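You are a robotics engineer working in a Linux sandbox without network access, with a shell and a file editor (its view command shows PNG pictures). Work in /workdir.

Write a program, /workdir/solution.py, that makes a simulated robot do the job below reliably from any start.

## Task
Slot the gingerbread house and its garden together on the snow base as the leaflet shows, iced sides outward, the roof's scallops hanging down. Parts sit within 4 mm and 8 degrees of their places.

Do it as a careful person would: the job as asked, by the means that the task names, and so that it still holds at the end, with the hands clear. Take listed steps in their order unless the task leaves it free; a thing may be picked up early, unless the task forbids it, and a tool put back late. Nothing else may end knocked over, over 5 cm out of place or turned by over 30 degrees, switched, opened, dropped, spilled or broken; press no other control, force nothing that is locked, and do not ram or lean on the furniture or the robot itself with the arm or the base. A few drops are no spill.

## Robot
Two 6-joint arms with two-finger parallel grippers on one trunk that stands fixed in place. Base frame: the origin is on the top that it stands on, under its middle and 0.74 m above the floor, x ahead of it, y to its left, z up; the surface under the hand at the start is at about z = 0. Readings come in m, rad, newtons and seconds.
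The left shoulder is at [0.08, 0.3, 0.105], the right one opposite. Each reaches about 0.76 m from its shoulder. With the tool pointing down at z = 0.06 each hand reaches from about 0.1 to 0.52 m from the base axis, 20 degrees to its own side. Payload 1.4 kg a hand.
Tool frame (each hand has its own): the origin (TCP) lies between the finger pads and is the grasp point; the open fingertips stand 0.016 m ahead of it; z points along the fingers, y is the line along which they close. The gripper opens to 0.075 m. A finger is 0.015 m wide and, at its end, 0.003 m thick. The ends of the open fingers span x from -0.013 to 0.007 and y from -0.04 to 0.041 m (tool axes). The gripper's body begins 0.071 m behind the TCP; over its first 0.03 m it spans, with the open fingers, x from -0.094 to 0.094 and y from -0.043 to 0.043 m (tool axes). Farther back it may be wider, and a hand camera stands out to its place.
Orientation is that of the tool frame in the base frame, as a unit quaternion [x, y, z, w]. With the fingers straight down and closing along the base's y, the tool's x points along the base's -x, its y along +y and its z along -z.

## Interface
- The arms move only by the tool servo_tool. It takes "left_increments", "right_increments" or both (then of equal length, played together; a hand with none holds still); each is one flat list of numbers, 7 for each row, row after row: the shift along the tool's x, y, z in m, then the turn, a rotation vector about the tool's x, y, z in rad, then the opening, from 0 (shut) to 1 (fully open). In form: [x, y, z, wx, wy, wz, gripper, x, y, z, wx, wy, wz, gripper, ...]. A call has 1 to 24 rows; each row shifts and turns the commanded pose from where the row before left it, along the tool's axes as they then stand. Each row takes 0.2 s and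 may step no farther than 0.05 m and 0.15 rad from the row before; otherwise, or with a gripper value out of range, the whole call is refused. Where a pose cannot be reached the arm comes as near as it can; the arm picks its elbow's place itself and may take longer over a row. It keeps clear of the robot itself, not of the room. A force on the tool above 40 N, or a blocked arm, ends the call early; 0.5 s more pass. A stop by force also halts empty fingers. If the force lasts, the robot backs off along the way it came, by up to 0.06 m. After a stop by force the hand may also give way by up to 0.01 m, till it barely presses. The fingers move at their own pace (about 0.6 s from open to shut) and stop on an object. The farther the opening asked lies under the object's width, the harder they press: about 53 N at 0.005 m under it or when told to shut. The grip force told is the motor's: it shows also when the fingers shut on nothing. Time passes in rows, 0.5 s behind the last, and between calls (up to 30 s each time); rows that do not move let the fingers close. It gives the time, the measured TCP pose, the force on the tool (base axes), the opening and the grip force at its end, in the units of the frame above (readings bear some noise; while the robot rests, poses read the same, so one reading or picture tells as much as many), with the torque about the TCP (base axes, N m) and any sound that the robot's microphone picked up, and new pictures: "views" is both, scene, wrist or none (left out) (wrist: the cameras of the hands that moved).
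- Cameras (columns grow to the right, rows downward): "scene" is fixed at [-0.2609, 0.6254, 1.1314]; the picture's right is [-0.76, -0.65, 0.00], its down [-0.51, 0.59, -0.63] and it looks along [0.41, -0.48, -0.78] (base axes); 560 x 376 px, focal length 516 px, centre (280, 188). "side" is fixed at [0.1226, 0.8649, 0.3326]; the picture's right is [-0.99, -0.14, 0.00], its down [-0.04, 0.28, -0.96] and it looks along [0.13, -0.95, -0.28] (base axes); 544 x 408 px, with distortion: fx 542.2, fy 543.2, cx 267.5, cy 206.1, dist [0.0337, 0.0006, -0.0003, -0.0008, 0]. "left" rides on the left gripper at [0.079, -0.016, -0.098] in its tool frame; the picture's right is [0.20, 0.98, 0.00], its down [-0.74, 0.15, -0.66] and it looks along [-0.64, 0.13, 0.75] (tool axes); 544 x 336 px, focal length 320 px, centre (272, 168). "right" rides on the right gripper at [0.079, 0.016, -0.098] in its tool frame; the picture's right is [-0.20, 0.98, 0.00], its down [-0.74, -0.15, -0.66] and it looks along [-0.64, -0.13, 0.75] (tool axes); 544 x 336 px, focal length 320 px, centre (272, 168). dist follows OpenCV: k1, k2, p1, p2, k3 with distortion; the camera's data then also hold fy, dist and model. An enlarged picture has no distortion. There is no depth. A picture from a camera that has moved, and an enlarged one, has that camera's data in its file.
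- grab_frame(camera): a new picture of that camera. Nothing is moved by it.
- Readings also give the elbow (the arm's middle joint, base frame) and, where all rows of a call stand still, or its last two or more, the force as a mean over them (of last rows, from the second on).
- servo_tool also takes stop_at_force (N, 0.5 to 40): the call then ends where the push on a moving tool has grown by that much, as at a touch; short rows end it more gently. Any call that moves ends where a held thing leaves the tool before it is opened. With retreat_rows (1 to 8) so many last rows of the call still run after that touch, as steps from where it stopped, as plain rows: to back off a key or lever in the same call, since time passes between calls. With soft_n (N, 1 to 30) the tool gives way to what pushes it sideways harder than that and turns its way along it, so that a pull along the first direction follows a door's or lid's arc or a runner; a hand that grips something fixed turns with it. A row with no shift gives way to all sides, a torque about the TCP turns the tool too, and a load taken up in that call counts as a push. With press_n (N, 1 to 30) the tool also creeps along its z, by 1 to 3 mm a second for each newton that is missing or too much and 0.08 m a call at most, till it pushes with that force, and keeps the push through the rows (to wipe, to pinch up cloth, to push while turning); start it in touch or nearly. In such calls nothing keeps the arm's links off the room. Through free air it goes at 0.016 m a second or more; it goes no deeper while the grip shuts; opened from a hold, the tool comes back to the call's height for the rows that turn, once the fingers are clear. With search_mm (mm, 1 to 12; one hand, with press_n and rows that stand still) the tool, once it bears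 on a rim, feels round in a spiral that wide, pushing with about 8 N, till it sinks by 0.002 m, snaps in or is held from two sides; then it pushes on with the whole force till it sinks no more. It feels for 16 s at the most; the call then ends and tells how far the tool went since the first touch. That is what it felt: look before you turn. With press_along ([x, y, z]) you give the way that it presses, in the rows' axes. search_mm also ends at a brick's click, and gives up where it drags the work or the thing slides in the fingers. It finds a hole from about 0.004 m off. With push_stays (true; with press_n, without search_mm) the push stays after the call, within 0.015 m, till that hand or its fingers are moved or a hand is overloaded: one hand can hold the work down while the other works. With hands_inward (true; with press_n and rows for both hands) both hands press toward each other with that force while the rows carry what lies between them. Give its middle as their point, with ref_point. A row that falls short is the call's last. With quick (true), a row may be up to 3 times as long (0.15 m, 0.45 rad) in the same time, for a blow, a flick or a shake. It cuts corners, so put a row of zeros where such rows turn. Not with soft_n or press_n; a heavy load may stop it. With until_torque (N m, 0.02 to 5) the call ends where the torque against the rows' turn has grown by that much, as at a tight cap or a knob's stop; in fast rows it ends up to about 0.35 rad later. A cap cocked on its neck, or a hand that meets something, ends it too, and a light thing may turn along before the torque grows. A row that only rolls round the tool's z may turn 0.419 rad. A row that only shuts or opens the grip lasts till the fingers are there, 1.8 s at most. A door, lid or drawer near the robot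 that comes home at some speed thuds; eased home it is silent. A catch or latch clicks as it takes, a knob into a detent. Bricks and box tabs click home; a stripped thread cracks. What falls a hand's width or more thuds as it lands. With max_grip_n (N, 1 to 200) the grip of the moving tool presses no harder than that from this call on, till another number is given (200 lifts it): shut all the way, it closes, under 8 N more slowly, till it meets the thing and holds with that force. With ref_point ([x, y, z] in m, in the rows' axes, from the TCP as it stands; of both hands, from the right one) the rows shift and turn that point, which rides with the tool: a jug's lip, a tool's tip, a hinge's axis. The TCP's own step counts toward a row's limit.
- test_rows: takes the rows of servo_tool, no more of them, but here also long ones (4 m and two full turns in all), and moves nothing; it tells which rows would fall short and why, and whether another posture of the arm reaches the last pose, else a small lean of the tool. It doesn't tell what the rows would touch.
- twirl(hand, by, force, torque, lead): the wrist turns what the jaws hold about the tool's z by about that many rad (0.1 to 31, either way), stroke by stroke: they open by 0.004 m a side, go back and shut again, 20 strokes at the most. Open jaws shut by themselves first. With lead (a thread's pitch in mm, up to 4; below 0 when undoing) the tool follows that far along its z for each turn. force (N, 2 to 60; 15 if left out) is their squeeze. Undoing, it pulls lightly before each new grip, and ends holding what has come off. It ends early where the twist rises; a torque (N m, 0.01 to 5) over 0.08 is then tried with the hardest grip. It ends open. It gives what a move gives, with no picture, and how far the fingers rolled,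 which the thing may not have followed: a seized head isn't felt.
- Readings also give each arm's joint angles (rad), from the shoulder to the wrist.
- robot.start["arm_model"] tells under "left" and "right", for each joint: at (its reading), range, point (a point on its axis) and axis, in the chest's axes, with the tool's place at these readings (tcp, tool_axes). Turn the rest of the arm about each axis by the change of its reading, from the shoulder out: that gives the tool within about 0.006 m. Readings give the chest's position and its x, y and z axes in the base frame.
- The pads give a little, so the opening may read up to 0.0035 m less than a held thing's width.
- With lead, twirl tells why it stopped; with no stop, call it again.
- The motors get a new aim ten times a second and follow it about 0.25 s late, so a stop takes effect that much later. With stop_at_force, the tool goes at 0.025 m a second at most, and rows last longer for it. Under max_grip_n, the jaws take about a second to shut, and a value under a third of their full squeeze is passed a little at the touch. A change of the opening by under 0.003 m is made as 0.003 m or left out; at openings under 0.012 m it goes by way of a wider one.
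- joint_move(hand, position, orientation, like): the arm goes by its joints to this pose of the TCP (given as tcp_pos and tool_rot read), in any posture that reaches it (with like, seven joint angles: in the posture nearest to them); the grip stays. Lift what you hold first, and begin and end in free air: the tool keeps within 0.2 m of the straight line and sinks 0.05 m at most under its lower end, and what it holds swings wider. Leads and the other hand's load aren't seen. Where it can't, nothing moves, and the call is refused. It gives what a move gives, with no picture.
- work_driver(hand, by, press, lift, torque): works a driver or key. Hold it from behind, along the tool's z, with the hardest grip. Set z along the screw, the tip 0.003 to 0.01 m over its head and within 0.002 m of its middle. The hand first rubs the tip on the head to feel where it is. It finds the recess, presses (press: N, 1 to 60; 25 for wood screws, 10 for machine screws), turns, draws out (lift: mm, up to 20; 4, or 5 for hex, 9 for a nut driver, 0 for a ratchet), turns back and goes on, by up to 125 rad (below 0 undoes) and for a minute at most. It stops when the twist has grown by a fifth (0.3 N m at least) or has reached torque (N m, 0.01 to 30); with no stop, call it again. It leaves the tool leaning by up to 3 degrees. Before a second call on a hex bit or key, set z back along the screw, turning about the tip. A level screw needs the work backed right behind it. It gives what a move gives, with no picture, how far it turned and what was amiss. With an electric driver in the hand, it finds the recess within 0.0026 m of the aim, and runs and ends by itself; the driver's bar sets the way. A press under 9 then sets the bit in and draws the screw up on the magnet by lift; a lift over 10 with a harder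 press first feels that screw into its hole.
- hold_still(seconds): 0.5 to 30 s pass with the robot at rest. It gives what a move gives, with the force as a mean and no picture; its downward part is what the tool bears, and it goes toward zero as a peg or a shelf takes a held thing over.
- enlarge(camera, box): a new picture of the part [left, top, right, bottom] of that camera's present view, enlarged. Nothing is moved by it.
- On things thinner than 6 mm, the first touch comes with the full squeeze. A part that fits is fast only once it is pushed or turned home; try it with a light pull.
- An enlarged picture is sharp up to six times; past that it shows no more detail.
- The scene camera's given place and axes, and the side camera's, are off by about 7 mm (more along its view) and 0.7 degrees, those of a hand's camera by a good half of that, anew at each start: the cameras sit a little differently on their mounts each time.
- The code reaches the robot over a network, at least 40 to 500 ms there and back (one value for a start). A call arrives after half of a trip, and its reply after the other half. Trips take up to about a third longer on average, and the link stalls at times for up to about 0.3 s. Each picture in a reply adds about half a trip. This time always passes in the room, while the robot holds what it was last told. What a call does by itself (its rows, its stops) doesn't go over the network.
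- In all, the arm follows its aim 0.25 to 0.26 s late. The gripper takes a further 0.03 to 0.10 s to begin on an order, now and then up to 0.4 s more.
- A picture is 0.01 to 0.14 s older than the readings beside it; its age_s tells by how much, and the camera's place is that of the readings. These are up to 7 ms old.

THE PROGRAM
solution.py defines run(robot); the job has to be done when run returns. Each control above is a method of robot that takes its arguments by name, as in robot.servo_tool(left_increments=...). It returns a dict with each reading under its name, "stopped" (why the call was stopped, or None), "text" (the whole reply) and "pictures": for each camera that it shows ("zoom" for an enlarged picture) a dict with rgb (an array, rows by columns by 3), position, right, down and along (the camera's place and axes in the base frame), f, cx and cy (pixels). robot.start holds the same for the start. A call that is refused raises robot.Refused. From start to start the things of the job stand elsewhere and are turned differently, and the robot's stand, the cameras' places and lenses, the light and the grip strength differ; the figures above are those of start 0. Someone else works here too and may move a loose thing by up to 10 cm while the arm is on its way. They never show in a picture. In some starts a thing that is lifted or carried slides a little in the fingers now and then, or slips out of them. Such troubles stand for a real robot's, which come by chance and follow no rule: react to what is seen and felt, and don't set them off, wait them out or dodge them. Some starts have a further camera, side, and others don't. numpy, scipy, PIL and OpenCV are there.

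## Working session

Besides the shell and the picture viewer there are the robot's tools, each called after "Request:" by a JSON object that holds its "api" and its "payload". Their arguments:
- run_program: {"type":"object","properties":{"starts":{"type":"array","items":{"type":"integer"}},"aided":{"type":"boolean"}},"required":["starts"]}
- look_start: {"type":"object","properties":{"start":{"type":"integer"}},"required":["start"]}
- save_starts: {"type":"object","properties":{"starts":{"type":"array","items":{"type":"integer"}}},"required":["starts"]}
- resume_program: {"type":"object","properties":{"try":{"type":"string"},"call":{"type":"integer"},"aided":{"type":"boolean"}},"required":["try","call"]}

Start 0 reads:
t: 0.0
left_tcp_pos: [0.3979, 0.2942, 0.1128]
left_tool_rot: [-0.002, 1.0, -0.006, -0.001]
left_wrist_force: [-0.7, -0.6, -0.1]
left_wrist_torque: [0.0, -0.01, 0.01]
left_opening: 0.0751
left_finger_force: 0.0
left_joint angles: [0.009, 0.431, 0.0, 1.347, 1.365, 1.559, 0.012]
left_elbow: [0.1902, 0.2991, 0.345]
right_tcp_pos: [0.3982, -0.2939, 0.125]
right_tool_rot: [0.003, 1.0, 0.006, -0.005]
right_wrist_force: [0.2, 0.4, -0.1]
right_wrist_torque: [0.0, -0.01, 0.01]
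right_opening: 0.0751
right_finger_force: 0.0
right_joint angles: [0.009, 0.443, 0.0, 1.283, 1.424, 1.557, 0.014]
right_elbow: [0.193, -0.2991, 0.3431]
chest position: [0.0, 0.0001, 0.1049]
chest axes: [[1.0, 0.0, 0.0], [0.0, 1.0, 0.0], [0.0, 0.0, 1.0]]
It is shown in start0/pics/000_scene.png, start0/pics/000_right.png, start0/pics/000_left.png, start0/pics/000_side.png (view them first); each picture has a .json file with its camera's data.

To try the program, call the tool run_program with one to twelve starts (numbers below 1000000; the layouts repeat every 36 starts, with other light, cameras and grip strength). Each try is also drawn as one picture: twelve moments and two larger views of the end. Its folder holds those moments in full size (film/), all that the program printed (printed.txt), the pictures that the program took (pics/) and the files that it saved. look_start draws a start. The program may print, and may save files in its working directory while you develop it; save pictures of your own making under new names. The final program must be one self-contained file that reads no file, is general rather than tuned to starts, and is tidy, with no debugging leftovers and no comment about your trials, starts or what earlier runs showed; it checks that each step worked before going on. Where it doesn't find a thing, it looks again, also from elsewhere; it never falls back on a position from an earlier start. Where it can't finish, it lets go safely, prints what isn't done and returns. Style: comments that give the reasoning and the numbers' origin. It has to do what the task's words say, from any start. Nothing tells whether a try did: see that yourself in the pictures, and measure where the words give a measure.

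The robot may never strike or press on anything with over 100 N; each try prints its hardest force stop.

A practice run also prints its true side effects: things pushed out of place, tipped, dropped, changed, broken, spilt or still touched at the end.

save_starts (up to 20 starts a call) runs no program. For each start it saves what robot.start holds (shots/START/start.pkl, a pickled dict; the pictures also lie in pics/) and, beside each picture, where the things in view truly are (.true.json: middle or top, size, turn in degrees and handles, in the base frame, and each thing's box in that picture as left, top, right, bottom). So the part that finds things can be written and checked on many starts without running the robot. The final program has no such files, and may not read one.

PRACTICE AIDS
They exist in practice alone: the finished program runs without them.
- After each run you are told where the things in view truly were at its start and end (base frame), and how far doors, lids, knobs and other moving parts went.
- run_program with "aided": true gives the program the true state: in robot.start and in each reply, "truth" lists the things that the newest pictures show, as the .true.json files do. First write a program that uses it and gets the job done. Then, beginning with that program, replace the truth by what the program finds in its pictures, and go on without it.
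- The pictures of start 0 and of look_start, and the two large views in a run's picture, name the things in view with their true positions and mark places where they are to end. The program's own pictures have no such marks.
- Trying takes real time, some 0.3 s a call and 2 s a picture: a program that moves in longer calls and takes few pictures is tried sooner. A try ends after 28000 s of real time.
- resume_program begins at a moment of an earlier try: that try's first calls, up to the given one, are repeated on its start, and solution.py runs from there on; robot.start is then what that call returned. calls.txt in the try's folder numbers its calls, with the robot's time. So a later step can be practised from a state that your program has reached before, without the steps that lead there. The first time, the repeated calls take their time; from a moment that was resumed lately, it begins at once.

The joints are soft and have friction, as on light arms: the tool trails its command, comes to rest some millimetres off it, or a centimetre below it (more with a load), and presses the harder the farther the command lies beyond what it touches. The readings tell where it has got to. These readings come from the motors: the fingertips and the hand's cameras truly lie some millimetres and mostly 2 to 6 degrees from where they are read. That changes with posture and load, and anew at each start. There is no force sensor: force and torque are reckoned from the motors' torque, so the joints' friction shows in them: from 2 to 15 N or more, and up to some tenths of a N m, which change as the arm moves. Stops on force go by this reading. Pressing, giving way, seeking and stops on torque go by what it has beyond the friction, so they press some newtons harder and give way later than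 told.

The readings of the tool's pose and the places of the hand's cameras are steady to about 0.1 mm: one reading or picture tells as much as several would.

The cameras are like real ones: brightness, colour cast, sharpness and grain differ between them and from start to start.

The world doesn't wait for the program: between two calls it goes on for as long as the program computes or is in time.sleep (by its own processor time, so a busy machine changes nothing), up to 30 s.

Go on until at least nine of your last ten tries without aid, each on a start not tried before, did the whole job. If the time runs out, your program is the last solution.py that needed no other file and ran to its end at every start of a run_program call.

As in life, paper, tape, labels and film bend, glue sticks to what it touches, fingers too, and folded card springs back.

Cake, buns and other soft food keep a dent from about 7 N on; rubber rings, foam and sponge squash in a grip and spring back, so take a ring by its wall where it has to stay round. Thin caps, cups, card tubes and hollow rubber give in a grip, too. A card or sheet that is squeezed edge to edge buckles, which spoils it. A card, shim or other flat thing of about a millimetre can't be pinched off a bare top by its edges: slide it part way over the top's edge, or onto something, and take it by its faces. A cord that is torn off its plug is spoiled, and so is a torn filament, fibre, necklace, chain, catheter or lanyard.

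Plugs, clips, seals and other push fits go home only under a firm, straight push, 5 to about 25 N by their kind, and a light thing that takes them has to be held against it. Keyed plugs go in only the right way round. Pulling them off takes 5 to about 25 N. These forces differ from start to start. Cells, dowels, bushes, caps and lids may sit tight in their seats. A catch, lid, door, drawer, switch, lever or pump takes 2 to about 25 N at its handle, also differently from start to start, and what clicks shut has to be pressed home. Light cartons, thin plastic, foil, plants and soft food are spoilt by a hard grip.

```bash
cd /workdir; ls -laR . | head -50; cat start0/pics/*.json; nproc; free -g; python3 -c "import cv2, numpy, scipy; print(cv2.__version__, numpy.__version__, scipy.__version__)"; pip list 2>/dev/null
```

```text
.:
total 16
drwxr-xr-x  4 agent agent 4096 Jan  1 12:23 .
drwxr-xr-x 22 root  root  4096 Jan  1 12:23 ..
drwxr-xr-x  2 agent agent 4096 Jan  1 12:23 pics
drwxr-xr-x  3 agent agent 4096 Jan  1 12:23 start0

./pics:
total 8
drwxr-xr-x 2 agent agent 4096 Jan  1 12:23 .
drwxr-xr-x 4 agent agent 4096 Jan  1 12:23 ..

./start0:
total 12
drwxr-xr-x 3 agent agent 4096 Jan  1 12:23 .
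drwxr-xr-x 4 agent agent 4096 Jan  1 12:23 ..
drwxr-xr-x 2 agent agent 4096 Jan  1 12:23 pics

./start0/pics:
total 1176
drwxr-xr-x 2 agent agent   4096 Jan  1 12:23 .
drwxr-xr-x 3 agent agent   4096 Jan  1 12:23 ..
-rw-r--r-- 1 agent agent    199 Jan  1  1970 000_left.json
-rw-r--r-- 1 agent agent 244193 Jan  1  1970 000_left.png
-rw-r--r-- 1 agent agent    198 Jan  1  1970 000_right.json
-rw-r--r-- 1 agent agent 259292 Jan  1  1970 000_right.png
-rw-r--r-- 1 agent agent    200 Jan  1  1970 000_scene.json
-rw-r--r-- 1 agent agent 327399 Jan  1  1970 000_scene.png
-rw-r--r-- 1 agent agent    277 Jan  1  1970 000_side.json
-rw-r--r-- 1 agent agent 342970 Jan  1  1970 000_side.png
{"position": [0.3188, 0.2791, 0.2105], "right": [-0.2071, 0.9782, -0.0126], "down": [0.7395, 0.1651, 0.6526], "along": [0.6405, 0.1258, -0.7576], "f": 320.5, "cx": 272.0, "cy": 168.0, "age_s": 0.042}{"position": [0.3213, -0.2792, 0.2237], "right": [0.2071, 0.9782, 0.009], "down": [0.745, -0.1637, 0.6468], "along": [0.6342, -0.1273, -0.7627], "f": 320.5, "cx": 272.0, "cy": 168.0, "age_s": 0.021}{"position": [-0.2609, 0.6254, 1.1314], "right": [-0.7562, -0.6543, 0.0], "down": [-0.5085, 0.5877, -0.6293], "along": [0.4117, -0.4759, -0.7772], "f": 516.5, "cx": 280.0, "cy": 188.0, "age_s": 0.033}{"position": [0.1226, 0.8649, 0.3326], "right": [-0.9902, -0.1399, 0.0], "down": [-0.039, 0.2762, -0.9603], "along": [0.1343, -0.9509, -0.2789], "f": 542.2, "cx": 267.5, "cy": 206.1, "fy": 543.2, "dist": [0.0337, 0.0006, -0.0003, -0.0008, 0], "model": "radial", "age_s": 0.036}2
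               total        used        free      shared  buff/cache   available
Mem:               3           0           3           0           0           3
Swap:              0           0           0
4.12.0 2.3.5 1.16.1
```

View /workdir/start0/pics/000_scene.png

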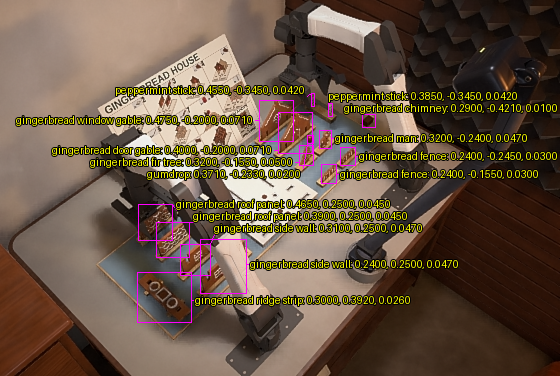

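View /workdir/start0/pics/000_right.png

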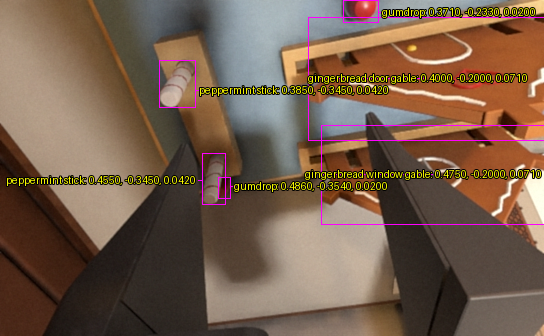

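View /workdir/start0/pics/000_left.png

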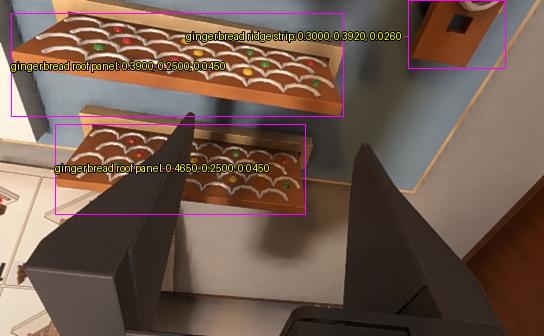

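View /workdir/start0/pics/000_side.png

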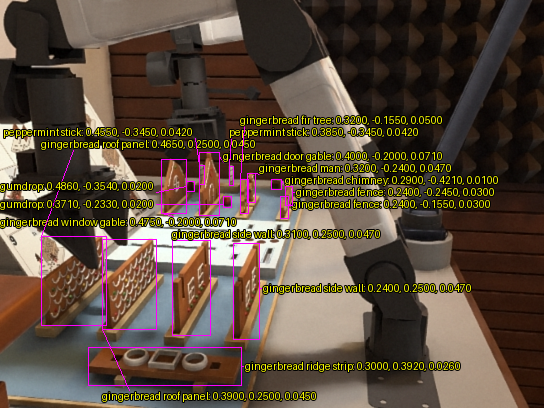

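Request:
{"api": "save_starts", "payload": {"starts": [0,1,2,3,4,5,6,7,8,9,10,11,12,13,14,15,16,17,18,19]}}

```text
shots/0: start.pkl, pics/000_scene.true.json, pics/000_right.true.json, pics/000_left.true.json, pics/000_side.true.json
shots/1: start.pkl, pics/000_scene.true.json, pics/000_right.true.json, pics/000_left.true.json, pics/000_side.true.json
shots/2: start.pkl, pics/000_scene.true.json, pics/000_right.true.json, pics/000_left.true.json, pics/000_side.true.json
shots/3: start.pkl, pics/000_scene.true.json, pics/000_right.true.json, pics/000_left.true.json, pics/000_side.true.json
shots/4: start.pkl, pics/000_scene.true.json, pics/000_right.true.json, pics/000_left.true.json, pics/000_side.true.json
shots/5: start.pkl, pics/000_scene.true.json, pics/000_right.true.json, pics/000_left.true.json, pics/000_side.true.json
shots/6: start.pkl, pics/000_scene.true.json, pics/000_right.true.json, pics/000_left.true.json, pics/000_side.true.json
shots/7: start.pkl, pics/000_scene.true.json, pics/000_right.true.json, pics/000_left.true.json, pics/000_side.true.json
shots/8: start.pkl, pics/000_scene.true.json, pics/000_right.true.json, pics/000_left.true.json, pics/000_side.true.json
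start 9: the simulator could not run this start; take another
shots/10: start.pkl, pics/000_scene.true.json, pics/000_right.true.json, pics/000_left.true.json, pics/000_side.true.json
shots/11: start.pkl, pics/000_scene.true.json, pics/000_right.true.json, pics/000_left.true.json, pics/000_side.true.json
shots/12: start.pkl, pics/000_scene.true.json, pics/000_right.true.json, pics/000_left.true.json, pics/000_side.true.json
shots/13: start.pkl, pics/000_scene.true.json, pics/000_right.true.json, pics/000_left.true.json, pics/000_side.true.json
shots/14: start.pkl, pics/000_scene.true.json, pics/000_right.true.json, pics/000_left.true.json, pics/000_side.true.json
shots/15: start.pkl, pics/000_scene.true.json, pics/000_right.true.json, pics/000_left.true.json, pics/000_side.true.json
shots/16: start.pkl, pics/000_scene.true.json, pics/000_right.true.json, pics/000_left.true.json, pics/000_side.true.json
shots/17: start.pkl, pics/000_scene.true.json, pics/000_right.true.json, pics/000_left.true.json, pics/000_side.true.json
shots/18: start.pkl, pics/000_scene.true.json, pics/000_right.true.json, pics/000_left.true.json, pics/000_side.true.json
shots/19: start.pkl, pics/000_scene.true.json, pics/000_right.true.json, pics/000_left.true.json, pics/000_side.true.json
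```

Request:
{"api": "look_start", "payload": {"start": 1}}

```text
t: 0.0
left_tcp_pos: [0.3978, 0.294, 0.1175]
left_tool_rot: [-0.003, 1.0, -0.006, -0.001]
left_wrist_force: [0.3, -0.1, 0.0]
left_wrist_torque: [-0.03, -0.01, 0.03]
left_opening: 0.075
left_finger_force: 0.1
left_joint angles: [0.009, 0.431, 0.0, 1.33, 1.382, 1.559, 0.016]
left_elbow: [0.1899, 0.2989, 0.3449]
right_tcp_pos: [0.398, -0.2946, 0.1247]
right_tool_rot: [0.001, 1.0, 0.005, -0.005]
right_wrist_force: [-0.3, 0.4, -0.8]
right_wrist_torque: [0.04, 0.01, 0.01]
right_opening: 0.075
right_finger_force: 0.0
right_joint angles: [0.01, 0.442, 0.0, 1.286, 1.424, 1.56, 0.012]
right_elbow: [0.193, -0.2989, 0.3439]
chest position: [-0.0001, 0.0001, 0.1051]
chest axes: [[1.0, 0.0, 0.0], [0.0, 1.0, 0.0], [0.0, 0.0, 1.0]]
pictures: runs/002_start1/pics/000_scene.png, runs/002_start1/pics/000_right.png, runs/002_start1/pics/000_left.png, runs/002_start1/pics/000_side.png
```

```bash
cd /workdir; ls -R shots/0 runs; python3 - <<'E'
import json,pickle
d=json.load(open('shots/0/pics/000_scene.true.json'))
for t in (d if isinstance(d,list) else d.items()): print(t)
s=pickle.load(open('shots/0/start.pkl','rb'))
for k,v in s.items():
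    if k!='pictures': print(k,':',v)
print({k:{a:(b if a!='rgb' else b.shape) for a,b in v.items()} for k,v in s['pictures'].items()})
E
```

```text
runs:
002_start1

runs/002_start1:
pics

runs/002_start1/pics:
000_left.json
000_left.png
000_right.json
000_right.png
000_scene.json
000_scene.png
000_side.json
000_side.png

shots/0:
pics
start.pkl

shots/0/pics:
000_left.json
000_left.png
000_left.true.json
000_right.json
000_right.png
000_right.true.json
000_scene.json
000_scene.png
000_scene.true.json
000_side.json
000_side.png
000_side.true.json
('time_s', 0.0)
('things', [{'name': 'gingerbread side wall', 'centre': [0.24, 0.25, 0.047], 'size': [0.14, 0.007, 0.07], 'yaw': -90.0, 'tilt': 0, 'foot_top_z': [0.012, 0.082], 'box': [200, 239, 246, 293]}, {'name': 'gingerbread side wall', 'centre': [0.31, 0.25, 0.047], 'size': [0.14, 0.007, 0.07], 'yaw': -90.0, 'tilt': 0, 'foot_top_z': [0.012, 0.082], 'box': [180, 244, 210, 275]}, {'name': 'gingerbread door gable', 'centre': [0.4, -0.2, 0.071], 'size': [0.148, 0.007, 0.118], 'yaw': -90.0, 'tilt': 0, 'foot_top_z': [0.012, 0.13], 'box': [278, 112, 312, 153]}, {'name': 'gingerbread window gable', 'centre': [0.475, -0.2, 0.071], 'size': [0.148, 0.007, 0.118], 'yaw': -90.0, 'tilt': 0, 'foot_top_z': [0.012, 0.13], 'box': [259, 100, 293, 141]}, {'name': 'gingerbread roof panel', 'centre': [0.39, 0.25, 0.045], 'size': [0.15, 0.007, 0.066], 'yaw': -90.0, 'tilt': 0, 'foot_top_z': [0.012, 0.078], 'box': [156, 222, 189, 257]}, {'name': 'gingerbread roof panel', 'centre': [0.465, 0.25, 0.045], 'size': [0.15, 0.007, 0.066], 'yaw': -90.0, 'tilt': 0, 'foot_top_z': [0.012, 0.078], 'box': [138, 204, 172, 240]}, {'name': 'gingerbread ridge strip', 'centre': [0.3, 0.392, 0.026], 'size': [0.036, 0.15, 0.014], 'yaw': -90.0, 'tilt': 0, 'foot_top_z':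 [0.019, 0.033], 'box': [137, 272, 191, 322]}, {'name': 'gingerbread chimney', 'centre': [0.29, -0.421, 0.01], 'size': [0.02, 0.02, 0.036], 'yaw': -2.0, 'tilt': 90, 'foot_top_z': [0.0, 0.02], 'box': [362, 114, 375, 127]}, {'name': 'gumdrop', 'centre': [0.371, -0.233, 0.02], 'size': [0.018, 0.018, 0.021], 'yaw': -55.0, 'tilt': 0, 'foot_top_z': [0.009, 0.03], 'box': [307, 135, 313, 143]}, {'name': 'peppermint stick', 'centre': [0.385, -0.345, 0.042], 'size': [0.01, 0.01, 0.06], 'yaw': -90.0, 'tilt': 0, 'foot_top_z': [0.012, 0.072], 'box': [328, 103, 332, 116]}, {'name': 'gingerbread fence', 'centre': [0.24, -0.155, 0.03], 'size': [0.06, 0.007, 0.036], 'yaw': -90.0, 'tilt': 0, 'foot_top_z': [0.012, 0.048], 'box': [321, 164, 336, 183]}, {'name': 'gumdrop', 'centre': [0.486, -0.354, 0.02], 'size': [0.018, 0.018, 0.021], 'yaw': -74.0, 'tilt': 0, 'foot_top_z': [0.009, 0.03]}, {'name': 'peppermint stick', 'centre': [0.455, -0.345, 0.042], 'size': [0.01, 0.01, 0.06], 'yaw': -90.0, 'tilt': 0, 'foot_top_z': [0.012, 0.072], 'box': [311, 93, 314, 106]}, {'name': 'gingerbread fence', 'centre': [0.24, -0.245, 0.03], 'size': [0.06, 0.007, 0.036], 'yaw': -90.0, 'tilt': 0, 'foot_top_z': [0.012, 0.048], 'box': [340, 147, 355, 165]}, {'name': 'gingerbread fir tree', 'centre': [0.32, -0.155, 0.05], 'size': [0.054, 0.007, 0.076], 'yaw': -90.0, 'tilt': 0, 'foot_top_z': [0.012, 0.088], 'box': [299, 145, 313, 165]}, {'name': 'gingerbread man', 'centre': [0.32, -0.24, 0.047], 'size': [0.05, 0.007, 0.069], 'yaw': -90.0, 'tilt': 0, 'foot_top_z': [0.012, 0.081], 'box': [319, 130, 331, 148]}])
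stopped : None
text : t: 0.0
left_tcp_pos: [0.3979, 0.2942, 0.1128]
left_tool_rot: [-0.002, 1.0, -0.006, -0.001]
left_wrist_force: [-0.7, -0.6, -0.1]
left_wrist_torque: [0.0, -0.01, 0.01]
left_opening: 0.0751
left_finger_force: 0.0
left_joint angles: [0.009, 0.431, 0.0, 1.347, 1.365, 1.559, 0.012]
left_elbow: [0.1902, 0.2991, 0.345]
right_tcp_pos: [0.3982, -0.2939, 0.125]
right_tool_rot: [0.003, 1.0, 0.006, -0.005]
right_wrist_force: [0.2, 0.4, -0.1]
right_wrist_torque: [0.0, -0.01, 0.01]
right_opening: 0.0751
right_finger_force: 0.0
right_joint angles: [0.009, 0.443, 0.0, 1.283, 1.424, 1.557, 0.014]
right_elbow: [0.193, -0.2991, 0.3431]
chest position: [0.0, 0.0001, 0.1049]
chest axes: [[1.0, 0.0, 0.0], [0.0, 1.0, 0.0], [0.0, 0.0, 1.0]]
t : 0.0
left_tcp_pos : [0.3979, 0.2942, 0.1128]
left_tool_rot : [-0.002, 1.0, -0.006, -0.001]
left_wrist_force : [-0.7, -0.6, -0.1]
left_wrist_torque : [0.0, -0.01, 0.01]
left_opening : 0.0751
left_finger_force : 0.0
left_joint angles : [0.009, 0.431, 0.0, 1.347, 1.365, 1.559, 0.012]
left_elbow : [0.1902, 0.2991, 0.345]
right_tcp_pos : [0.3982, -0.2939, 0.125]
right_tool_rot : [0.003, 1.0, 0.006, -0.005]
right_wrist_force : [0.2, 0.4, -0.1]
right_wrist_torque : [0.0, -0.01, 0.01]
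right_opening : 0.0751
right_finger_force : 0.0
right_joint angles : [0.009, 0.443, 0.0, 1.283, 1.424, 1.557, 0.014]
right_elbow : [0.193, -0.2991, 0.3431]
chest position : [0.0, 0.0001, 0.1049]
chest axes : [[1.0, 0.0, 0.0], [0.0, 1.0, 0.0], [0.0, 0.0, 1.0]]
arm_model : {'left': {'at': [0.00942, 0.43057, 0.0, 1.34774, 1.36502, 1.55858, 0.01309], 'range': [[-2.58309, 3.01942], [-1.53589, 2.05949], [0.0, 0.0], [0.03491, 3.05433], [-1.53589, 1.53589], [0.03491, 3.10669], [-2.05949, 2.05949]], 'point': [[0.06, 0.3, -0.0409], [0.08, 0.2998, 0.0], [0.08, 0.2998, 0.0], [0.1902, 0.2987, 0.2399], [0.4423, 0.2963, 0.2481], [0.4817, 0.296, 0.1741], [0.4421, 0.2959, 0.1388]], 'axis': [[0.0, 0.0, -1.0], [0.0095, 1.0, 0.0], [0.0, 0.0, 0.0], [0.0095, 1.0, 0.0], [0.0095, 1.0, 0.0], [1.0, -0.0095, -0.0017], [0.0019, 0.0122, 0.9999]], 'slides': [False, False, False, False, False, False, False], 'tcp': [0.3979, 0.2942, 0.0079], 'tool_axes': [[-1.0, -0.0036, 0.0019], [-0.0036, 0.9999, -0.0122], [-0.0019, -0.0122, -0.9999]]}, 'right': {'at': [0.0096, 0.44401, 0.0, 1.28282, 1.42506, 1.55753, 0.01431], 'range': [[-2.58309, 3.01942], [-1.53589, 2.05949], [0.0, 0.0], [0.03491, 3.05433], [-1.53589, 1.53589], [0.03491, 3.10669], [-2.05949, 2.05949]], 'point': [[0.06, -0.3, -0.0409], [0.08, -0.2998, 0.0], [0.08, -0.2998, 0.0], [0.1934, -0.2987, 0.2384], [0.4447, -0.2963, 0.2596], [0.4835, -0.296, 0.1852], [0.4436, -0.2959, 0.1503]], 'axis': [[0.0, 0.0, 1.0], [-0.0096, 1.0, 0.0], [0.0, 0.0, 0.0], [-0.0096, 1.0, 0.0], [-0.0096, 1.0, 0.0], [-0.9999, -0.0095, 0.0103], [-0.0104, 0.0131, -0.9999]], 'slides': [False, False, False, False, False, False, False], 'tcp': [0.3982, -0.2939, 0.0198], 'tool_axes': [[-0.9999, 0.0048, 0.0105], [0.0049, 0.9999, 0.0131], [-0.0104, 0.0131, -0.9999]]}}
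{'scene': {'position': array([-0.2609,  0.6254,  1.1314]), 'right': array([-0.7562, -0.6543,  0.    ]), 'down': array([-0.5085,  0.5877, -0.6293]), 'along': array([ 0.4117, -0.4759, -0.7772]), 'f': 516.5, 'cx': 280.0, 'cy': 188.0, 'age_s': 0.033, 'rgb': (376, 560, 3)}, 'right': {'position': array([ 0.3213, -0.2792,  0.2237]), 'right': array([0.2071, 0.9782, 0.009 ]), 'down': array([ 0.745 , -0.1637,  0.6468]), 'along': array([ 0.6342, -0.1273, -0.7627]), 'f': 320.5, 'cx': 272.0, 'cy': 168.0, 'age_s': 0.021, 'rgb': (336, 544, 3)}, 'left': {'position': array([0.3188, 0.2791, 0.2105]), 'right': array([-0.2071,  0.9782, -0.0126]), 'down': array([0.7395, 0.1651, 0.6526]), 'along': array([ 0.6405,  0.1258, -0.7576]), 'f': 320.5, 'cx': 272.0, 'cy': 168.0, 'age_s': 0.042, 'rgb': (336, 544, 3)}, 'side': {'position': array([0.1226, 0.8649, 0.3326]), 'right': array([-0.9902, -0.1399,  0.    ]), 'down': array([-0.039 ,  0.2762, -0.9603]), 'along': array([ 0.1343, -0.9509, -0.2789]), 'f': 542.2, 'cx': 267.5, 'cy': 206.1, 'fy': 543.2, 'dist': array([ 0.0337,  0.0006, -0.0003, -0.0008,  0.    ]), 'model': 'radial', 'age_s': 0.036, 'rgb': (408, 544, 3)}}
```

View /workdir/runs/002_start1/pics/000_scene.png

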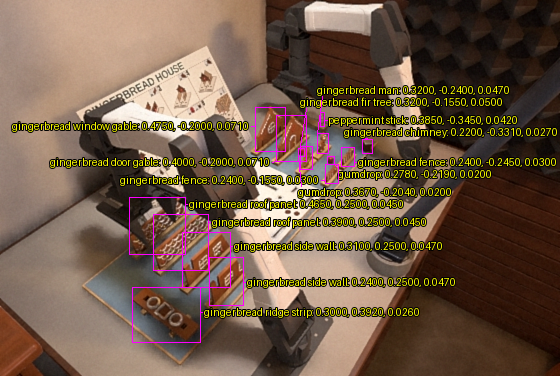

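```bash
cd /workdir; python3 - <<'E'
import json,pickle,glob,os
for s in range(20):
    if not os.path.exists(f'shots/{s}/start.pkl'): continue
    th={}
    for f in glob.glob(f'shots/{s}/pics/*.true.json'):
        d=json.load(open(f))
        for k in d:
            if k not in('time_s','things'): print('EXTRA',k,d[k])
        for t in d['things']:
            th[(t['name'],tuple(t['centre']))]=t
    print('==',s)
    print('; '.join(f"{k[0].replace('gingerbread ','')} {k[1]} y{t['yaw']} t{t['tilt']}" for k,t in sorted(th.items())))
E
```

```text
== 0
chimney (0.29, -0.421, 0.01) y-2.0 t90; door gable (0.4, -0.2, 0.071) y-90.0 t0; fence (0.24, -0.245, 0.03) y-90.0 t0; fence (0.24, -0.155, 0.03) y-90.0 t0; fir tree (0.32, -0.155, 0.05) y-90.0 t0; man (0.32, -0.24, 0.047) y-90.0 t0; ridge strip (0.3, 0.392, 0.026) y-90.0 t0; roof panel (0.39, 0.25, 0.045) y-90.0 t0; roof panel (0.465, 0.25, 0.045) y-90.0 t0; side wall (0.24, 0.25, 0.047) y-90.0 t0; side wall (0.31, 0.25, 0.047) y-90.0 t0; window gable (0.475, -0.2, 0.071) y-90.0 t0; gumdrop (0.371, -0.233, 0.02) y-55.0 t0; gumdrop (0.486, -0.354, 0.02) y-74.0 t0; peppermint stick (0.385, -0.345, 0.042) y-90.0 t0; peppermint stick (0.455, -0.345, 0.042) y-90.0 t0
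== 1
chimney (0.22, -0.331, 0.027) y45.0 t0; door gable (0.4, -0.2, 0.071) y-90.0 t0; fence (0.24, -0.245, 0.03) y-90.0 t0; fence (0.24, -0.155, 0.03) y-90.0 t0; fir tree (0.32, -0.155, 0.05) y-90.0 t0; man (0.32, -0.24, 0.047) y-90.0 t0; ridge strip (0.3, 0.392, 0.026) y-90.0 t0; roof panel (0.39, 0.25, 0.045) y-90.0 t0; roof panel (0.465, 0.25, 0.045) y-90.0 t0; side wall (0.24, 0.25, 0.047) y-90.0 t0; side wall (0.31, 0.25, 0.047) y-90.0 t0; window gable (0.475, -0.2, 0.071) y-90.0 t0; gumdrop (0.278, -0.219, 0.02) y-85.0 t0; gumdrop (0.367, -0.204, 0.02) y131.0 t0; peppermint stick (0.385, -0.345, 0.042) y-90.0 t0; peppermint stick (0.455, -0.345, 0.042) y-90.0 t0
== 2
chimney (0.285, -0.472, 0.027) y-79.0 t0; door gable (0.35, -0.3, 0.071) y-90.0 t0; fence (0.19, -0.345, 0.03) y-90.0 t0; fence (0.19, -0.255, 0.03) y-90.0 t0; fir tree (0.27, -0.255, 0.05) y-90.0 t0; man (0.27, -0.34, 0.047) y-90.0 t0; ridge strip (0.25, 0.292, 0.026) y-90.0 t0; roof panel (0.34, 0.15, 0.045) y-90.0 t0; roof panel (0.415, 0.15, 0.045) y-90.0 t0; side wall (0.19, 0.15, 0.047) y-90.0 t0; side wall (0.26, 0.15, 0.047) y-90.0 t0; window gable (0.429, -0.293, 0.071) y-90.0 t4; gumdrop (0.238, -0.348, 0.02) y-142.0 t0; gumdrop (0.302, -0.287, 0.02) y-14.0 t0; peppermint stick (0.335, -0.445, 0.042) y-90.0 t0; peppermint stick (0.405, -0.445, 0.042) y-90.0 t0
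== 3
chimney (0.368, -0.173, 0.027) y64.0 t0; door gable (0.4, -0.15, 0.071) y-90.0 t0; fence (0.24, -0.195, 0.03) y-90.0 t0; fence (0.24, -0.105, 0.03) y-90.0 t0; fir tree (0.32, -0.105, 0.05) y-90.0 t0; man (0.32, -0.19, 0.047) y-90.0 t0; ridge strip (0.3, 0.442, 0.026) y-90.0 t0; roof panel (0.39, 0.3, 0.045) y-90.0 t0; roof panel (0.465, 0.3, 0.045) y-90.0 t0; side wall (0.24, 0.3, 0.047) y-90.0 t0; side wall (0.31, 0.3, 0.047) y-90.0 t0; window gable (0.475, -0.15, 0.071) y-90.0 t0; gumdrop (0.295, -0.331, 0.02) y-34.0 t0; gumdrop (0.331, -0.242, 0.02) y91.0 t0; peppermint stick (0.385, -0.295, 0.042) y-90.0 t0; peppermint stick (0.455, -0.295, 0.042) y-90.0 t0
== 4
chimney (0.276, -0.197, 0.027) y73.0 t0; door gable (0.4, -0.2, 0.071) y-90.0 t0; fence (0.24, -0.245, 0.03) y-90.0 t0; fence (0.24, -0.155, 0.03) y-90.0 t0; fir tree (0.32, -0.155, 0.05) y-90.0 t0; man (0.32, -0.24, 0.047) y-90.0 t0; ridge strip (0.3, 0.392, 0.026) y-90.0 t0; roof panel (0.39, 0.25, 0.045) y-90.0 t0; roof panel (0.465, 0.25, 0.045) y-90.0 t0; side wall (0.24, 0.25, 0.047) y-90.0 t0; side wall (0.31, 0.25, 0.047) y-90.0 t0; window gable (0.475, -0.2, 0.071) y-90.0 t0; gumdrop (0.291, -0.29, 0.02) y-116.0 t0; gumdrop (0.372, -0.219, 0.02) y-154.0 t0; peppermint stick (0.385, -0.345, 0.042) y-90.0 t0; peppermint stick (0.455, -0.345, 0.042) y-90.0 t0
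== 5
chimney (0.47, -0.305, 0.027) y-108.0 t0; door gable (0.4, -0.2, 0.071) y-90.0 t0; fence (0.24, -0.245, 0.03) y-90.0 t0; fence (0.24, -0.155, 0.03) y-90.0 t0; fir tree (0.32, -0.155, 0.05) y-90.0 t0; man (0.32, -0.24, 0.047) y-90.0 t0; ridge strip (0.3, 0.392, 0.026) y-90.0 t0; roof panel (0.39, 0.25, 0.045) y-90.0 t0; roof panel (0.465, 0.25, 0.045) y-90.0 t0; side wall (0.24, 0.25, 0.047) y-90.0 t0; side wall (0.31, 0.25, 0.047) y-90.0 t0; window gable (0.475, -0.2, 0.071) y-90.0 t0; gumdrop (0.293, -0.24, 0.02) y-97.0 t0; gumdrop (0.344, -0.333, 0.02) y160.0 t0; peppermint stick (0.385, -0.345, 0.042) y-90.0 t0; peppermint stick (0.455, -0.345, 0.042) y-90.0 t0
== 6
chimney (0.452, -0.31, 0.027) y-139.0 t0; door gable (0.4, -0.2, 0.071) y-90.0 t0; fence (0.24, -0.245, 0.03) y-90.0 t0; fence (0.24, -0.155, 0.03) y-90.0 t0; fir tree (0.32, -0.155, 0.05) y-90.0 t0; man (0.32, -0.24, 0.047) y-90.0 t0; ridge strip (0.3, 0.392, 0.026) y-90.0 t0; roof panel (0.39, 0.25, 0.045) y-90.0 t0; roof panel (0.465, 0.25, 0.045) y-90.0 t0; side wall (0.24, 0.25, 0.047) y-90.0 t0; side wall (0.31, 0.25, 0.047) y-90.0 t0; window gable (0.475, -0.2, 0.071) y-90.0 t0; gumdrop (0.201, -0.137, 0.011) y70.0 t0; gumdrop (0.28, -0.121, 0.02) y37.0 t0; peppermint stick (0.385, -0.345, 0.042) y-90.0 t0; peppermint stick (0.455, -0.345, 0.042) y-90.0 t0
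== 7
chimney (0.178, -0.19, 0.01) y81.0 t90; door gable (0.4, -0.2, 0.071) y-90.0 t0; fence (0.24, -0.245, 0.03) y-90.0 t0; fence (0.24, -0.155, 0.03) y-90.0 t0; fir tree (0.32, -0.155, 0.05) y-90.0 t0; man (0.32, -0.24, 0.047) y-90.0 t0; ridge strip (0.3, 0.392, 0.026) y-90.0 t0; roof panel (0.39, 0.25, 0.045) y-90.0 t0; roof panel (0.465, 0.25, 0.045) y-90.0 t0; side wall (0.24, 0.25, 0.047) y-90.0 t0; side wall (0.31, 0.25, 0.047) y-90.0 t0; window gable (0.475, -0.2, 0.071) y-90.0 t0; gumdrop (0.276, -0.183, 0.02) y-109.0 t0; gumdrop (0.359, -0.208, 0.02) y23.0 t0; peppermint stick (0.385, -0.345, 0.042) y-90.0 t0; peppermint stick (0.455, -0.345, 0.042) y-90.0 t0
== 8
chimney (0.352, -0.333, 0.027) y-174.0 t0; door gable (0.4, -0.2, 0.071) y-90.0 t0; fence (0.24, -0.245, 0.03) y-90.0 t0; fence (0.24, -0.155, 0.03) y-90.0 t0; fir tree (0.32, -0.155, 0.05) y-90.0 t0; man (0.32, -0.24, 0.047) y-90.0 t0; ridge strip (0.3, 0.392, 0.026) y-90.0 t0; roof panel (0.39, 0.25, 0.045) y-90.0 t0; roof panel (0.465, 0.25, 0.045) y-90.0 t0; side wall (0.24, 0.25, 0.047) y-90.0 t0; side wall (0.31, 0.25, 0.047) y-90.0 t0; window gable (0.475, -0.2, 0.071) y-90.0 t0; gumdrop (0.213, -0.317, 0.02) y-94.0 t0; gumdrop (0.27, -0.346, 0.02) y71.0 t0; peppermint stick (0.385, -0.345, 0.042) y-90.0 t0; peppermint stick (0.455, -0.345, 0.042) y-90.0 t0
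== 10
chimney (0.373, -0.315, 0.027) y-102.0 t0; door gable (0.4, -0.2, 0.071) y-90.0 t0; fence (0.24, -0.245, 0.03) y-90.0 t0; fence (0.24, -0.155, 0.03) y-90.0 t0; fir tree (0.32, -0.155, 0.05) y-90.0 t0; man (0.32, -0.24, 0.047) y-90.0 t0; ridge strip (0.3, 0.392, 0.026) y-90.0 t0; roof panel (0.39, 0.25, 0.045) y-90.0 t0; roof panel (0.465, 0.25, 0.045) y-90.0 t0; side wall (0.24, 0.25, 0.047) y-90.0 t0; side wall (0.31, 0.25, 0.047) y-90.0 t0; window gable (0.475, -0.2, 0.071) y-90.0 t0; gumdrop (0.358, -0.27, 0.02) y-3.0 t0; gumdrop (0.376, -0.378, 0.02) y3.0 t0; peppermint stick (0.385, -0.345, 0.042) y-90.0 t0; peppermint stick (0.455, -0.345, 0.042) y-90.0 t0
== 11
chimney (0.405, -0.424, 0.01) y173.0 t90; door gable (0.4, -0.2, 0.071) y-90.0 t0; fence (0.24, -0.245, 0.03) y-90.0 t0; fence (0.24, -0.155, 0.03) y-90.0 t0; fir tree (0.32, -0.155, 0.05) y-90.0 t0; man (0.32, -0.24, 0.047) y-90.0 t0; ridge strip (0.3, 0.392, 0.026) y-90.0 t0; roof panel (0.39, 0.25, 0.045) y-90.0 t0; roof panel (0.465, 0.25, 0.045) y-90.0 t0; side wall (0.24, 0.25, 0.047) y-90.0 t0; side wall (0.31, 0.25, 0.047) y-90.0 t0; window gable (0.475, -0.2, 0.071) y-90.0 t0; gumdrop (0.271, -0.27, 0.02) y141.0 t0; gumdrop (0.486, -0.404, 0.011) y-45.0 t0; peppermint stick (0.385, -0.345, 0.042) y-90.0 t0; peppermint stick (0.455, -0.345, 0.042) y-90.0 t0
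== 12
chimney (0.281, -0.342, 0.027) y-105.0 t0; door gable (0.4, -0.2, 0.071) y-90.0 t0; fence (0.24, -0.245, 0.03) y-90.0 t0; fence (0.24, -0.155, 0.03) y-90.0 t0; fir tree (0.32, -0.155, 0.05) y-90.0 t0; man (0.32, -0.24, 0.047) y-90.0 t0; ridge strip (0.3, 0.392, 0.026) y-90.0 t0; roof panel (0.39, 0.25, 0.045) y-90.0 t0; roof panel (0.465, 0.25, 0.045) y-90.0 t0; side wall (0.24, 0.25, 0.047) y-90.0 t0; side wall (0.31, 0.25, 0.047) y-90.0 t0; window gable (0.475, -0.2, 0.071) y-90.0 t0; gumdrop (0.319, -0.344, 0.02) y156.0 t0; gumdrop (0.471, -0.39, 0.02) y-65.0 t0; peppermint stick (0.385, -0.345, 0.042) y-90.0 t0; peppermint stick (0.455, -0.345, 0.042) y-90.0 t0
== 13
chimney (0.179, -0.217, 0.01) y176.0 t90; door gable (0.4, -0.2, 0.071) y-90.0 t0; fence (0.24, -0.245, 0.03) y-90.0 t0; fence (0.24, -0.155, 0.03) y-90.0 t0; fir tree (0.32, -0.155, 0.05) y-90.0 t0; man (0.32, -0.24, 0.047) y-90.0 t0; ridge strip (0.3, 0.392, 0.026) y-90.0 t0; roof panel (0.39, 0.25, 0.045) y-90.0 t0; roof panel (0.465, 0.25, 0.045) y-90.0 t0; side wall (0.24, 0.25, 0.047) y-90.0 t0; side wall (0.31, 0.25, 0.047) y-90.0 t0; window gable (0.475, -0.2, 0.071) y-90.0 t0; gumdrop (0.303, -0.301, 0.02) y26.0 t0; gumdrop (0.489, -0.304, 0.02) y13.0 t0; peppermint stick (0.385, -0.345, 0.042) y-90.0 t0; peppermint stick (0.455, -0.345, 0.042) y-90.0 t0
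== 14
chimney (0.177, -0.143, 0.01) y-9.0 t90; door gable (0.4, -0.2, 0.071) y-90.0 t0; fence (0.24, -0.245, 0.03) y-90.0 t0; fence (0.24, -0.155, 0.03) y-90.0 t0; fir tree (0.32, -0.155, 0.05) y-90.0 t0; man (0.32, -0.24, 0.047) y-90.0 t0; ridge strip (0.3, 0.392, 0.026) y-90.0 t0; roof panel (0.39, 0.25, 0.045) y-90.0 t0; roof panel (0.465, 0.25, 0.045) y-90.0 t0; side wall (0.24, 0.25, 0.047) y-90.0 t0; side wall (0.31, 0.25, 0.047) y-90.0 t0; window gable (0.475, -0.2, 0.071) y-90.0 t0; gumdrop (0.282, -0.368, 0.02) y0.0 t0; gumdrop (0.441, -0.404, 0.011) y103.0 t0; peppermint stick (0.385, -0.345, 0.042) y-90.0 t0; peppermint stick (0.455, -0.345, 0.042) y-90.0 t0
== 15
chimney (0.494, -0.345, 0.027) y92.0 t0; door gable (0.4, -0.2, 0.071) y-90.0 t0; fence (0.24, -0.245, 0.03) y-90.0 t0; fence (0.24, -0.155, 0.03) y-90.0 t0; fir tree (0.32, -0.155, 0.05) y-90.0 t0; man (0.32, -0.24, 0.047) y-90.0 t0; ridge strip (0.3, 0.392, 0.026) y-90.0 t0; roof panel (0.39, 0.25, 0.045) y-90.0 t0; roof panel (0.465, 0.25, 0.045) y-90.0 t0; side wall (0.24, 0.25, 0.047) y-90.0 t0; side wall (0.31, 0.25, 0.047) y-90.0 t0; window gable (0.475, -0.2, 0.071) y-90.0 t0; gumdrop (0.37, -0.271, 0.02) y167.0 t0; gumdrop (0.439, -0.216, 0.02) y-56.0 t0; peppermint stick (0.385, -0.345, 0.042) y-90.0 t0; peppermint stick (0.455, -0.345, 0.042) y-90.0 t0
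== 16
chimney (0.183, -0.124, 0.01) y86.0 t90; door gable (0.4, -0.15, 0.071) y-90.0 t0; fence (0.24, -0.195, 0.03) y-90.0 t0; fence (0.24, -0.105, 0.03) y-90.0 t0; fir tree (0.32, -0.105, 0.05) y-90.0 t0; man (0.32, -0.19, 0.047) y-90.0 t0; ridge strip (0.3, 0.442, 0.026) y-90.0 t0; roof panel (0.39, 0.3, 0.045) y-90.0 t0; roof panel (0.465, 0.3, 0.045) y-90.0 t0; side wall (0.24, 0.3, 0.047) y-90.0 t0; side wall (0.31, 0.3, 0.047) y-90.0 t0; window gable (0.475, -0.15, 0.071) y-90.0 t0; gumdrop (0.363, -0.247, 0.02) y-12.0 t0; gumdrop (0.49, -0.354, 0.011) y12.0 t0; peppermint stick (0.385, -0.295, 0.042) y-90.0 t0; peppermint stick (0.455, -0.295, 0.042) y-90.0 t0
== 17
chimney (0.396, -0.339, 0.027) y-163.0 t0; door gable (0.4, -0.15, 0.071) y-90.0 t0; fence (0.24, -0.195, 0.03) y-90.0 t0; fence (0.24, -0.105, 0.03) y-90.0 t0; fir tree (0.32, -0.105, 0.05) y-90.0 t0; man (0.32, -0.19, 0.047) y-90.0 t0; ridge strip (0.3, 0.442, 0.026) y-90.0 t0; roof panel (0.39, 0.3, 0.045) y-90.0 t0; roof panel (0.465, 0.3, 0.045) y-90.0 t0; side wall (0.24, 0.3, 0.047) y-90.0 t0; side wall (0.31, 0.3, 0.047) y-90.0 t0; window gable (0.475, -0.15, 0.071) y-90.0 t0; gumdrop (0.361, -0.086, 0.02) y-42.0 t0; gumdrop (0.498, -0.283, 0.02) y-23.0 t0; peppermint stick (0.385, -0.295, 0.042) y-90.0 t0; peppermint stick (0.455, -0.295, 0.042) y-90.0 t0
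== 18
chimney (0.439, -0.426, 0.01) y-6.0 t90; door gable (0.4, -0.2, 0.071) y-90.0 t0; fence (0.24, -0.245, 0.03) y-90.0 t0; fence (0.24, -0.155, 0.03) y-90.0 t0; fir tree (0.32, -0.155, 0.05) y-90.0 t0; man (0.32, -0.24, 0.047) y-90.0 t0; ridge strip (0.3, 0.392, 0.026) y-90.0 t0; roof panel (0.39, 0.25, 0.045) y-90.0 t0; roof panel (0.465, 0.25, 0.045) y-90.0 t0; side wall (0.24, 0.25, 0.047) y-90.0 t0; side wall (0.31, 0.25, 0.047) y-90.0 t0; window gable (0.475, -0.2, 0.071) y-90.0 t0; gumdrop (0.195, -0.351, 0.008) y83.0 t92; gumdrop (0.523, -0.306, 0.008) y101.0 t92; peppermint stick (0.385, -0.345, 0.042) y-90.0 t0; peppermint stick (0.455, -0.345, 0.042) y-90.0 t0
== 19
chimney (0.256, -0.284, 0.027) y7.0 t0; door gable (0.4, -0.15, 0.071) y-90.0 t0; fence (0.24, -0.195, 0.03) y-90.0 t0; fence (0.24, -0.105, 0.03) y-90.0 t0; fir tree (0.32, -0.105, 0.05) y-90.0 t0; man (0.32, -0.19, 0.047) y-90.0 t0; ridge strip (0.3, 0.442, 0.026) y-90.0 t0; roof panel (0.39, 0.3, 0.045) y-90.0 t0; roof panel (0.465, 0.3, 0.045) y-90.0 t0; side wall (0.24, 0.3, 0.047) y-90.0 t0; side wall (0.31, 0.3, 0.047) y-90.0 t0; window gable (0.475, -0.15, 0.071) y-90.0 t0; gumdrop (0.353, -0.181, 0.02) y-108.0 t0; gumdrop (0.369, -0.104, 0.02) y-58.0 t0; peppermint stick (0.385, -0.295, 0.042) y-90.0 t0; peppermint stick (0.455, -0.295, 0.042) y-90.0 t0
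```

View /workdir/shots/0/pics/000_scene.png

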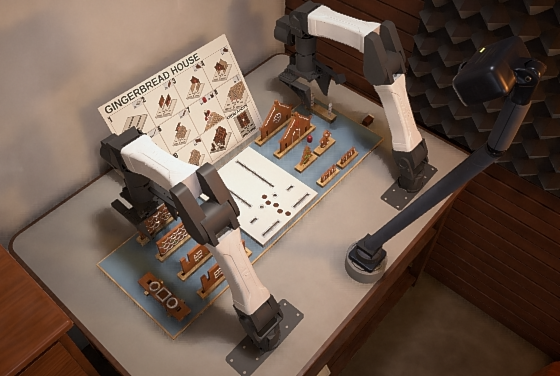

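```bash
cd /workdir; cat > solution.py <<'E'
import numpy as np, cv2
from scipy.spatial.transform import Rotation as Rot
def save(name, pic):
    cv2.imwrite(name+'.png', pic['rgb'][:,:,::-1])
def run(robot):
    s=robot.start
    print(s.keys())
    if 'truth' in s: print(s['truth'])
    # lift both
    r=robot.servo_tool(left_increments=[0,0.0,-0.03,0,0,0,1]*4+[0.03,0.04,0,0,0,0,1]*4, right_increments=[0,0,-0.03,0,0,0,1]*4+[0.03,-0.04,0,0,0,0,1]*4, views='both')
    print(r['text'])
    for i,b in enumerate([[90,25,270,175],[90,60,180,130],[160,30,250,100],[170,80,260,150],[110,110,200,180],[200,140,330,250],[245,90,385,200],[95,190,250,340]]):
        z=robot.enlarge(camera='scene',box=b)
        print(z['text'])
        print({k:(v if k!='rgb' else v.shape) for k,v in z['pictures']['zoom'].items()})
E
```

```text
(no output)
```

Request:
{"api": "run_program", "payload": {"starts": [0], "aided": true}}

```text
start 0: the program ran to its end; ended at 3 s after 9 calls; force stops 0; side effects: none; picture: runs/003_start0/film.png
truly, at the start (base frame, m): gingerbread side wall middle [0.24, 0.25, 0.047], turned -90.0 degrees; gingerbread side wall middle [0.31, 0.25, 0.047], turned -90.0 degrees; gingerbread door gable middle [0.4, -0.2, 0.071], turned -90.0 degrees; gingerbread window gable middle [0.475, -0.2, 0.071], turned -90.0 degrees; gingerbread roof panel middle [0.39, 0.25, 0.045], turned -90.0 degrees; gingerbread roof panel middle [0.465, 0.25, 0.045], turned -90.0 degrees; gingerbread ridge strip middle [0.3, 0.392, 0.026], turned -90.0 degrees; gingerbread chimney middle [0.29, -0.421, 0.01], turned -2.0 degrees; gumdrop middle [0.371, -0.233, 0.02], turned -55.0 degrees; peppermint stick middle [0.385, -0.345, 0.042], turned -90.0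 degrees; gingerbread fence middle [0.24, -0.155, 0.03], turned -90.0 degrees; gumdrop middle [0.486, -0.354, 0.02], turned -74.0 degrees; peppermint stick middle [0.455, -0.345, 0.042], turned -90.0 degrees; gingerbread fence middle [0.24, -0.245, 0.03], turned -90.0 degrees; gingerbread fir tree middle [0.32, -0.155, 0.05], turned -90.0 degrees; gingerbread man middle [0.32, -0.24, 0.047], turned -90.0 degrees
truly, at the end (base frame, m): gingerbread side wall middle [0.24, 0.25, 0.047], turned -90.0 degrees; gingerbread side wall middle [0.31, 0.25, 0.047], turned -90.0 degrees; gingerbread door gable middle [0.4, -0.2, 0.071], turned -90.0 degrees; gingerbread window gable middle [0.475, -0.2, 0.071], turned -90.0 degrees; gingerbread roof panel middle [0.39, 0.25, 0.045], turned -90.0 degrees; gingerbread roof panel middle [0.465, 0.25, 0.045], turned -90.0 degrees; gingerbread ridge strip middle [0.3, 0.392, 0.026], turned -90.0 degrees; gingerbread chimney middle [0.29, -0.421, 0.01], turned -2.0 degrees; gumdrop middle [0.371, -0.233, 0.02], turned -55.0 degrees; peppermint stick middle [0.385, -0.345, 0.042], turned -90.0 degrees; gingerbread fence middle [0.24, -0.155, 0.03], turned -90.0 degrees; gumdrop middle [0.486, -0.354, 0.02], turned -74.0 degrees; peppermint stick middle [0.455, -0.345, 0.042], turned -90.0 degrees; gingerbread fence middle [0.24, -0.245, 0.03], turned -90.0 degrees; gingerbread fir tree middle [0.32, -0.155, 0.05], turned -90.0 degrees; gingerbread man middle [0.32, -0.24, 0.047], turned -90.0 degrees
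[[1.0, 0.0, 0.0], [0.0, 1.0, 0.0], [0.0, 0.0, 1.0]]
2.51 times; it has an f, cx and cy of its own
{'position': array([-0.2609,  0.6254,  1.1314]), 'right': array([-0.7562, -0.6543,  0.    ]), 'down': array([-0.5085,  0.5877, -0.6293]), 'along': array([ 0.4117, -0.4759, -0.7772]), 'f': 1294.8, 'cx': 530.7, 'cy': 408.6, 'age_s': 0.046, 'rgb': (376, 560, 3)}
5.37 times; it has an f, cx and cy of its own
{'position': array([-0.2609,  0.6254,  1.1314]), 'right': array([-0.7562, -0.6543,  0.    ]), 'down': array([-0.5085,  0.5877, -0.6293]), 'along': array([ 0.4117, -0.4759, -0.7772]), 'f': 2774.5, 'cx': 1058.9, 'cy': 687.5, 'age_s': 0.019, 'rgb': (376, 560, 3)}
5.37 times; it has an f, cx and cy of its own
{'position': array([-0.2609,  0.6254,  1.1314]), 'right': array([-0.7562, -0.6543,  0.    ]), 'down': array([-0.5085,  0.5877, -0.6293]), 'along': array([ 0.4117, -0.4759, -0.7772]), 'f': 2774.5, 'cx': 682.9, 'cy': 848.7, 'age_s': 0.035, 'rgb': (376, 560, 3)}
5.37 times; it has an f, cx and cy of its own
{'position': array([-0.2609,  0.6254,  1.1314]), 'right': array([-0.7562, -0.6543,  0.    ]), 'down': array([-0.5085,  0.5877, -0.6293]), 'along': array([ 0.4117, -0.4759, -0.7772]), 'f': 2774.5, 'cx': 629.1, 'cy': 580.1, 'age_s': 0.027, 'rgb': (376, 560, 3)}
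5.37 times; it has an f, cx and cy of its own
{'position': array([-0.2609,  0.6254,  1.1314]), 'right': array([-0.7562, -0.6543,  0.    ]), 'down': array([-0.5085,  0.5877, -0.6293]), 'along': array([ 0.4117, -0.4759, -0.7772]), 'f': 2774.5, 'cx': 951.4, 'cy': 419.0, 'age_s': 0.033, 'rgb': (376, 560, 3)}
3.42 times; it has an f, cx and cy of its own
{'position': array([-0.2609,  0.6254,  1.1314]), 'right': array([-0.7562, -0.6543,  0.    ]), 'down': array([-0.5085,  0.5877, -0.6293]), 'along': array([ 0.4117, -0.4759, -0.7772]), 'f': 1765.6, 'cx': 331.3, 'cy': 164.1, 'age_s': 0.049, 'rgb': (376, 560, 3)}
3.42 times; it has an f, cx and cy of its own
{'position': array([-0.2609,  0.6254,  1.1314]), 'right': array([-0.7562, -0.6543,  0.    ]), 'down': array([-0.5085,  0.5877, -0.6293]), 'along': array([ 0.4117, -0.4759, -0.7772]), 'f': 1765.6, 'cx': 160.4, 'cy': 335.0, 'age_s': 0.052, 'rgb': (376, 560, 3)}
2.51 times; it has an f, cx and cy of its own
{'position': array([-0.2609,  0.6254,  1.1314]), 'right': array([-0.7562, -0.6543,  0.    ]), 'down': array([-0.5085,  0.5877, -0.6293]), 'along': array([ 0.4117, -0.4759, -0.7772]), 'f': 1294.8, 'cx': 549.5, 'cy': -5.0, 'age_s': 0.021, 'rgb': (376, 560, 3)}
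```

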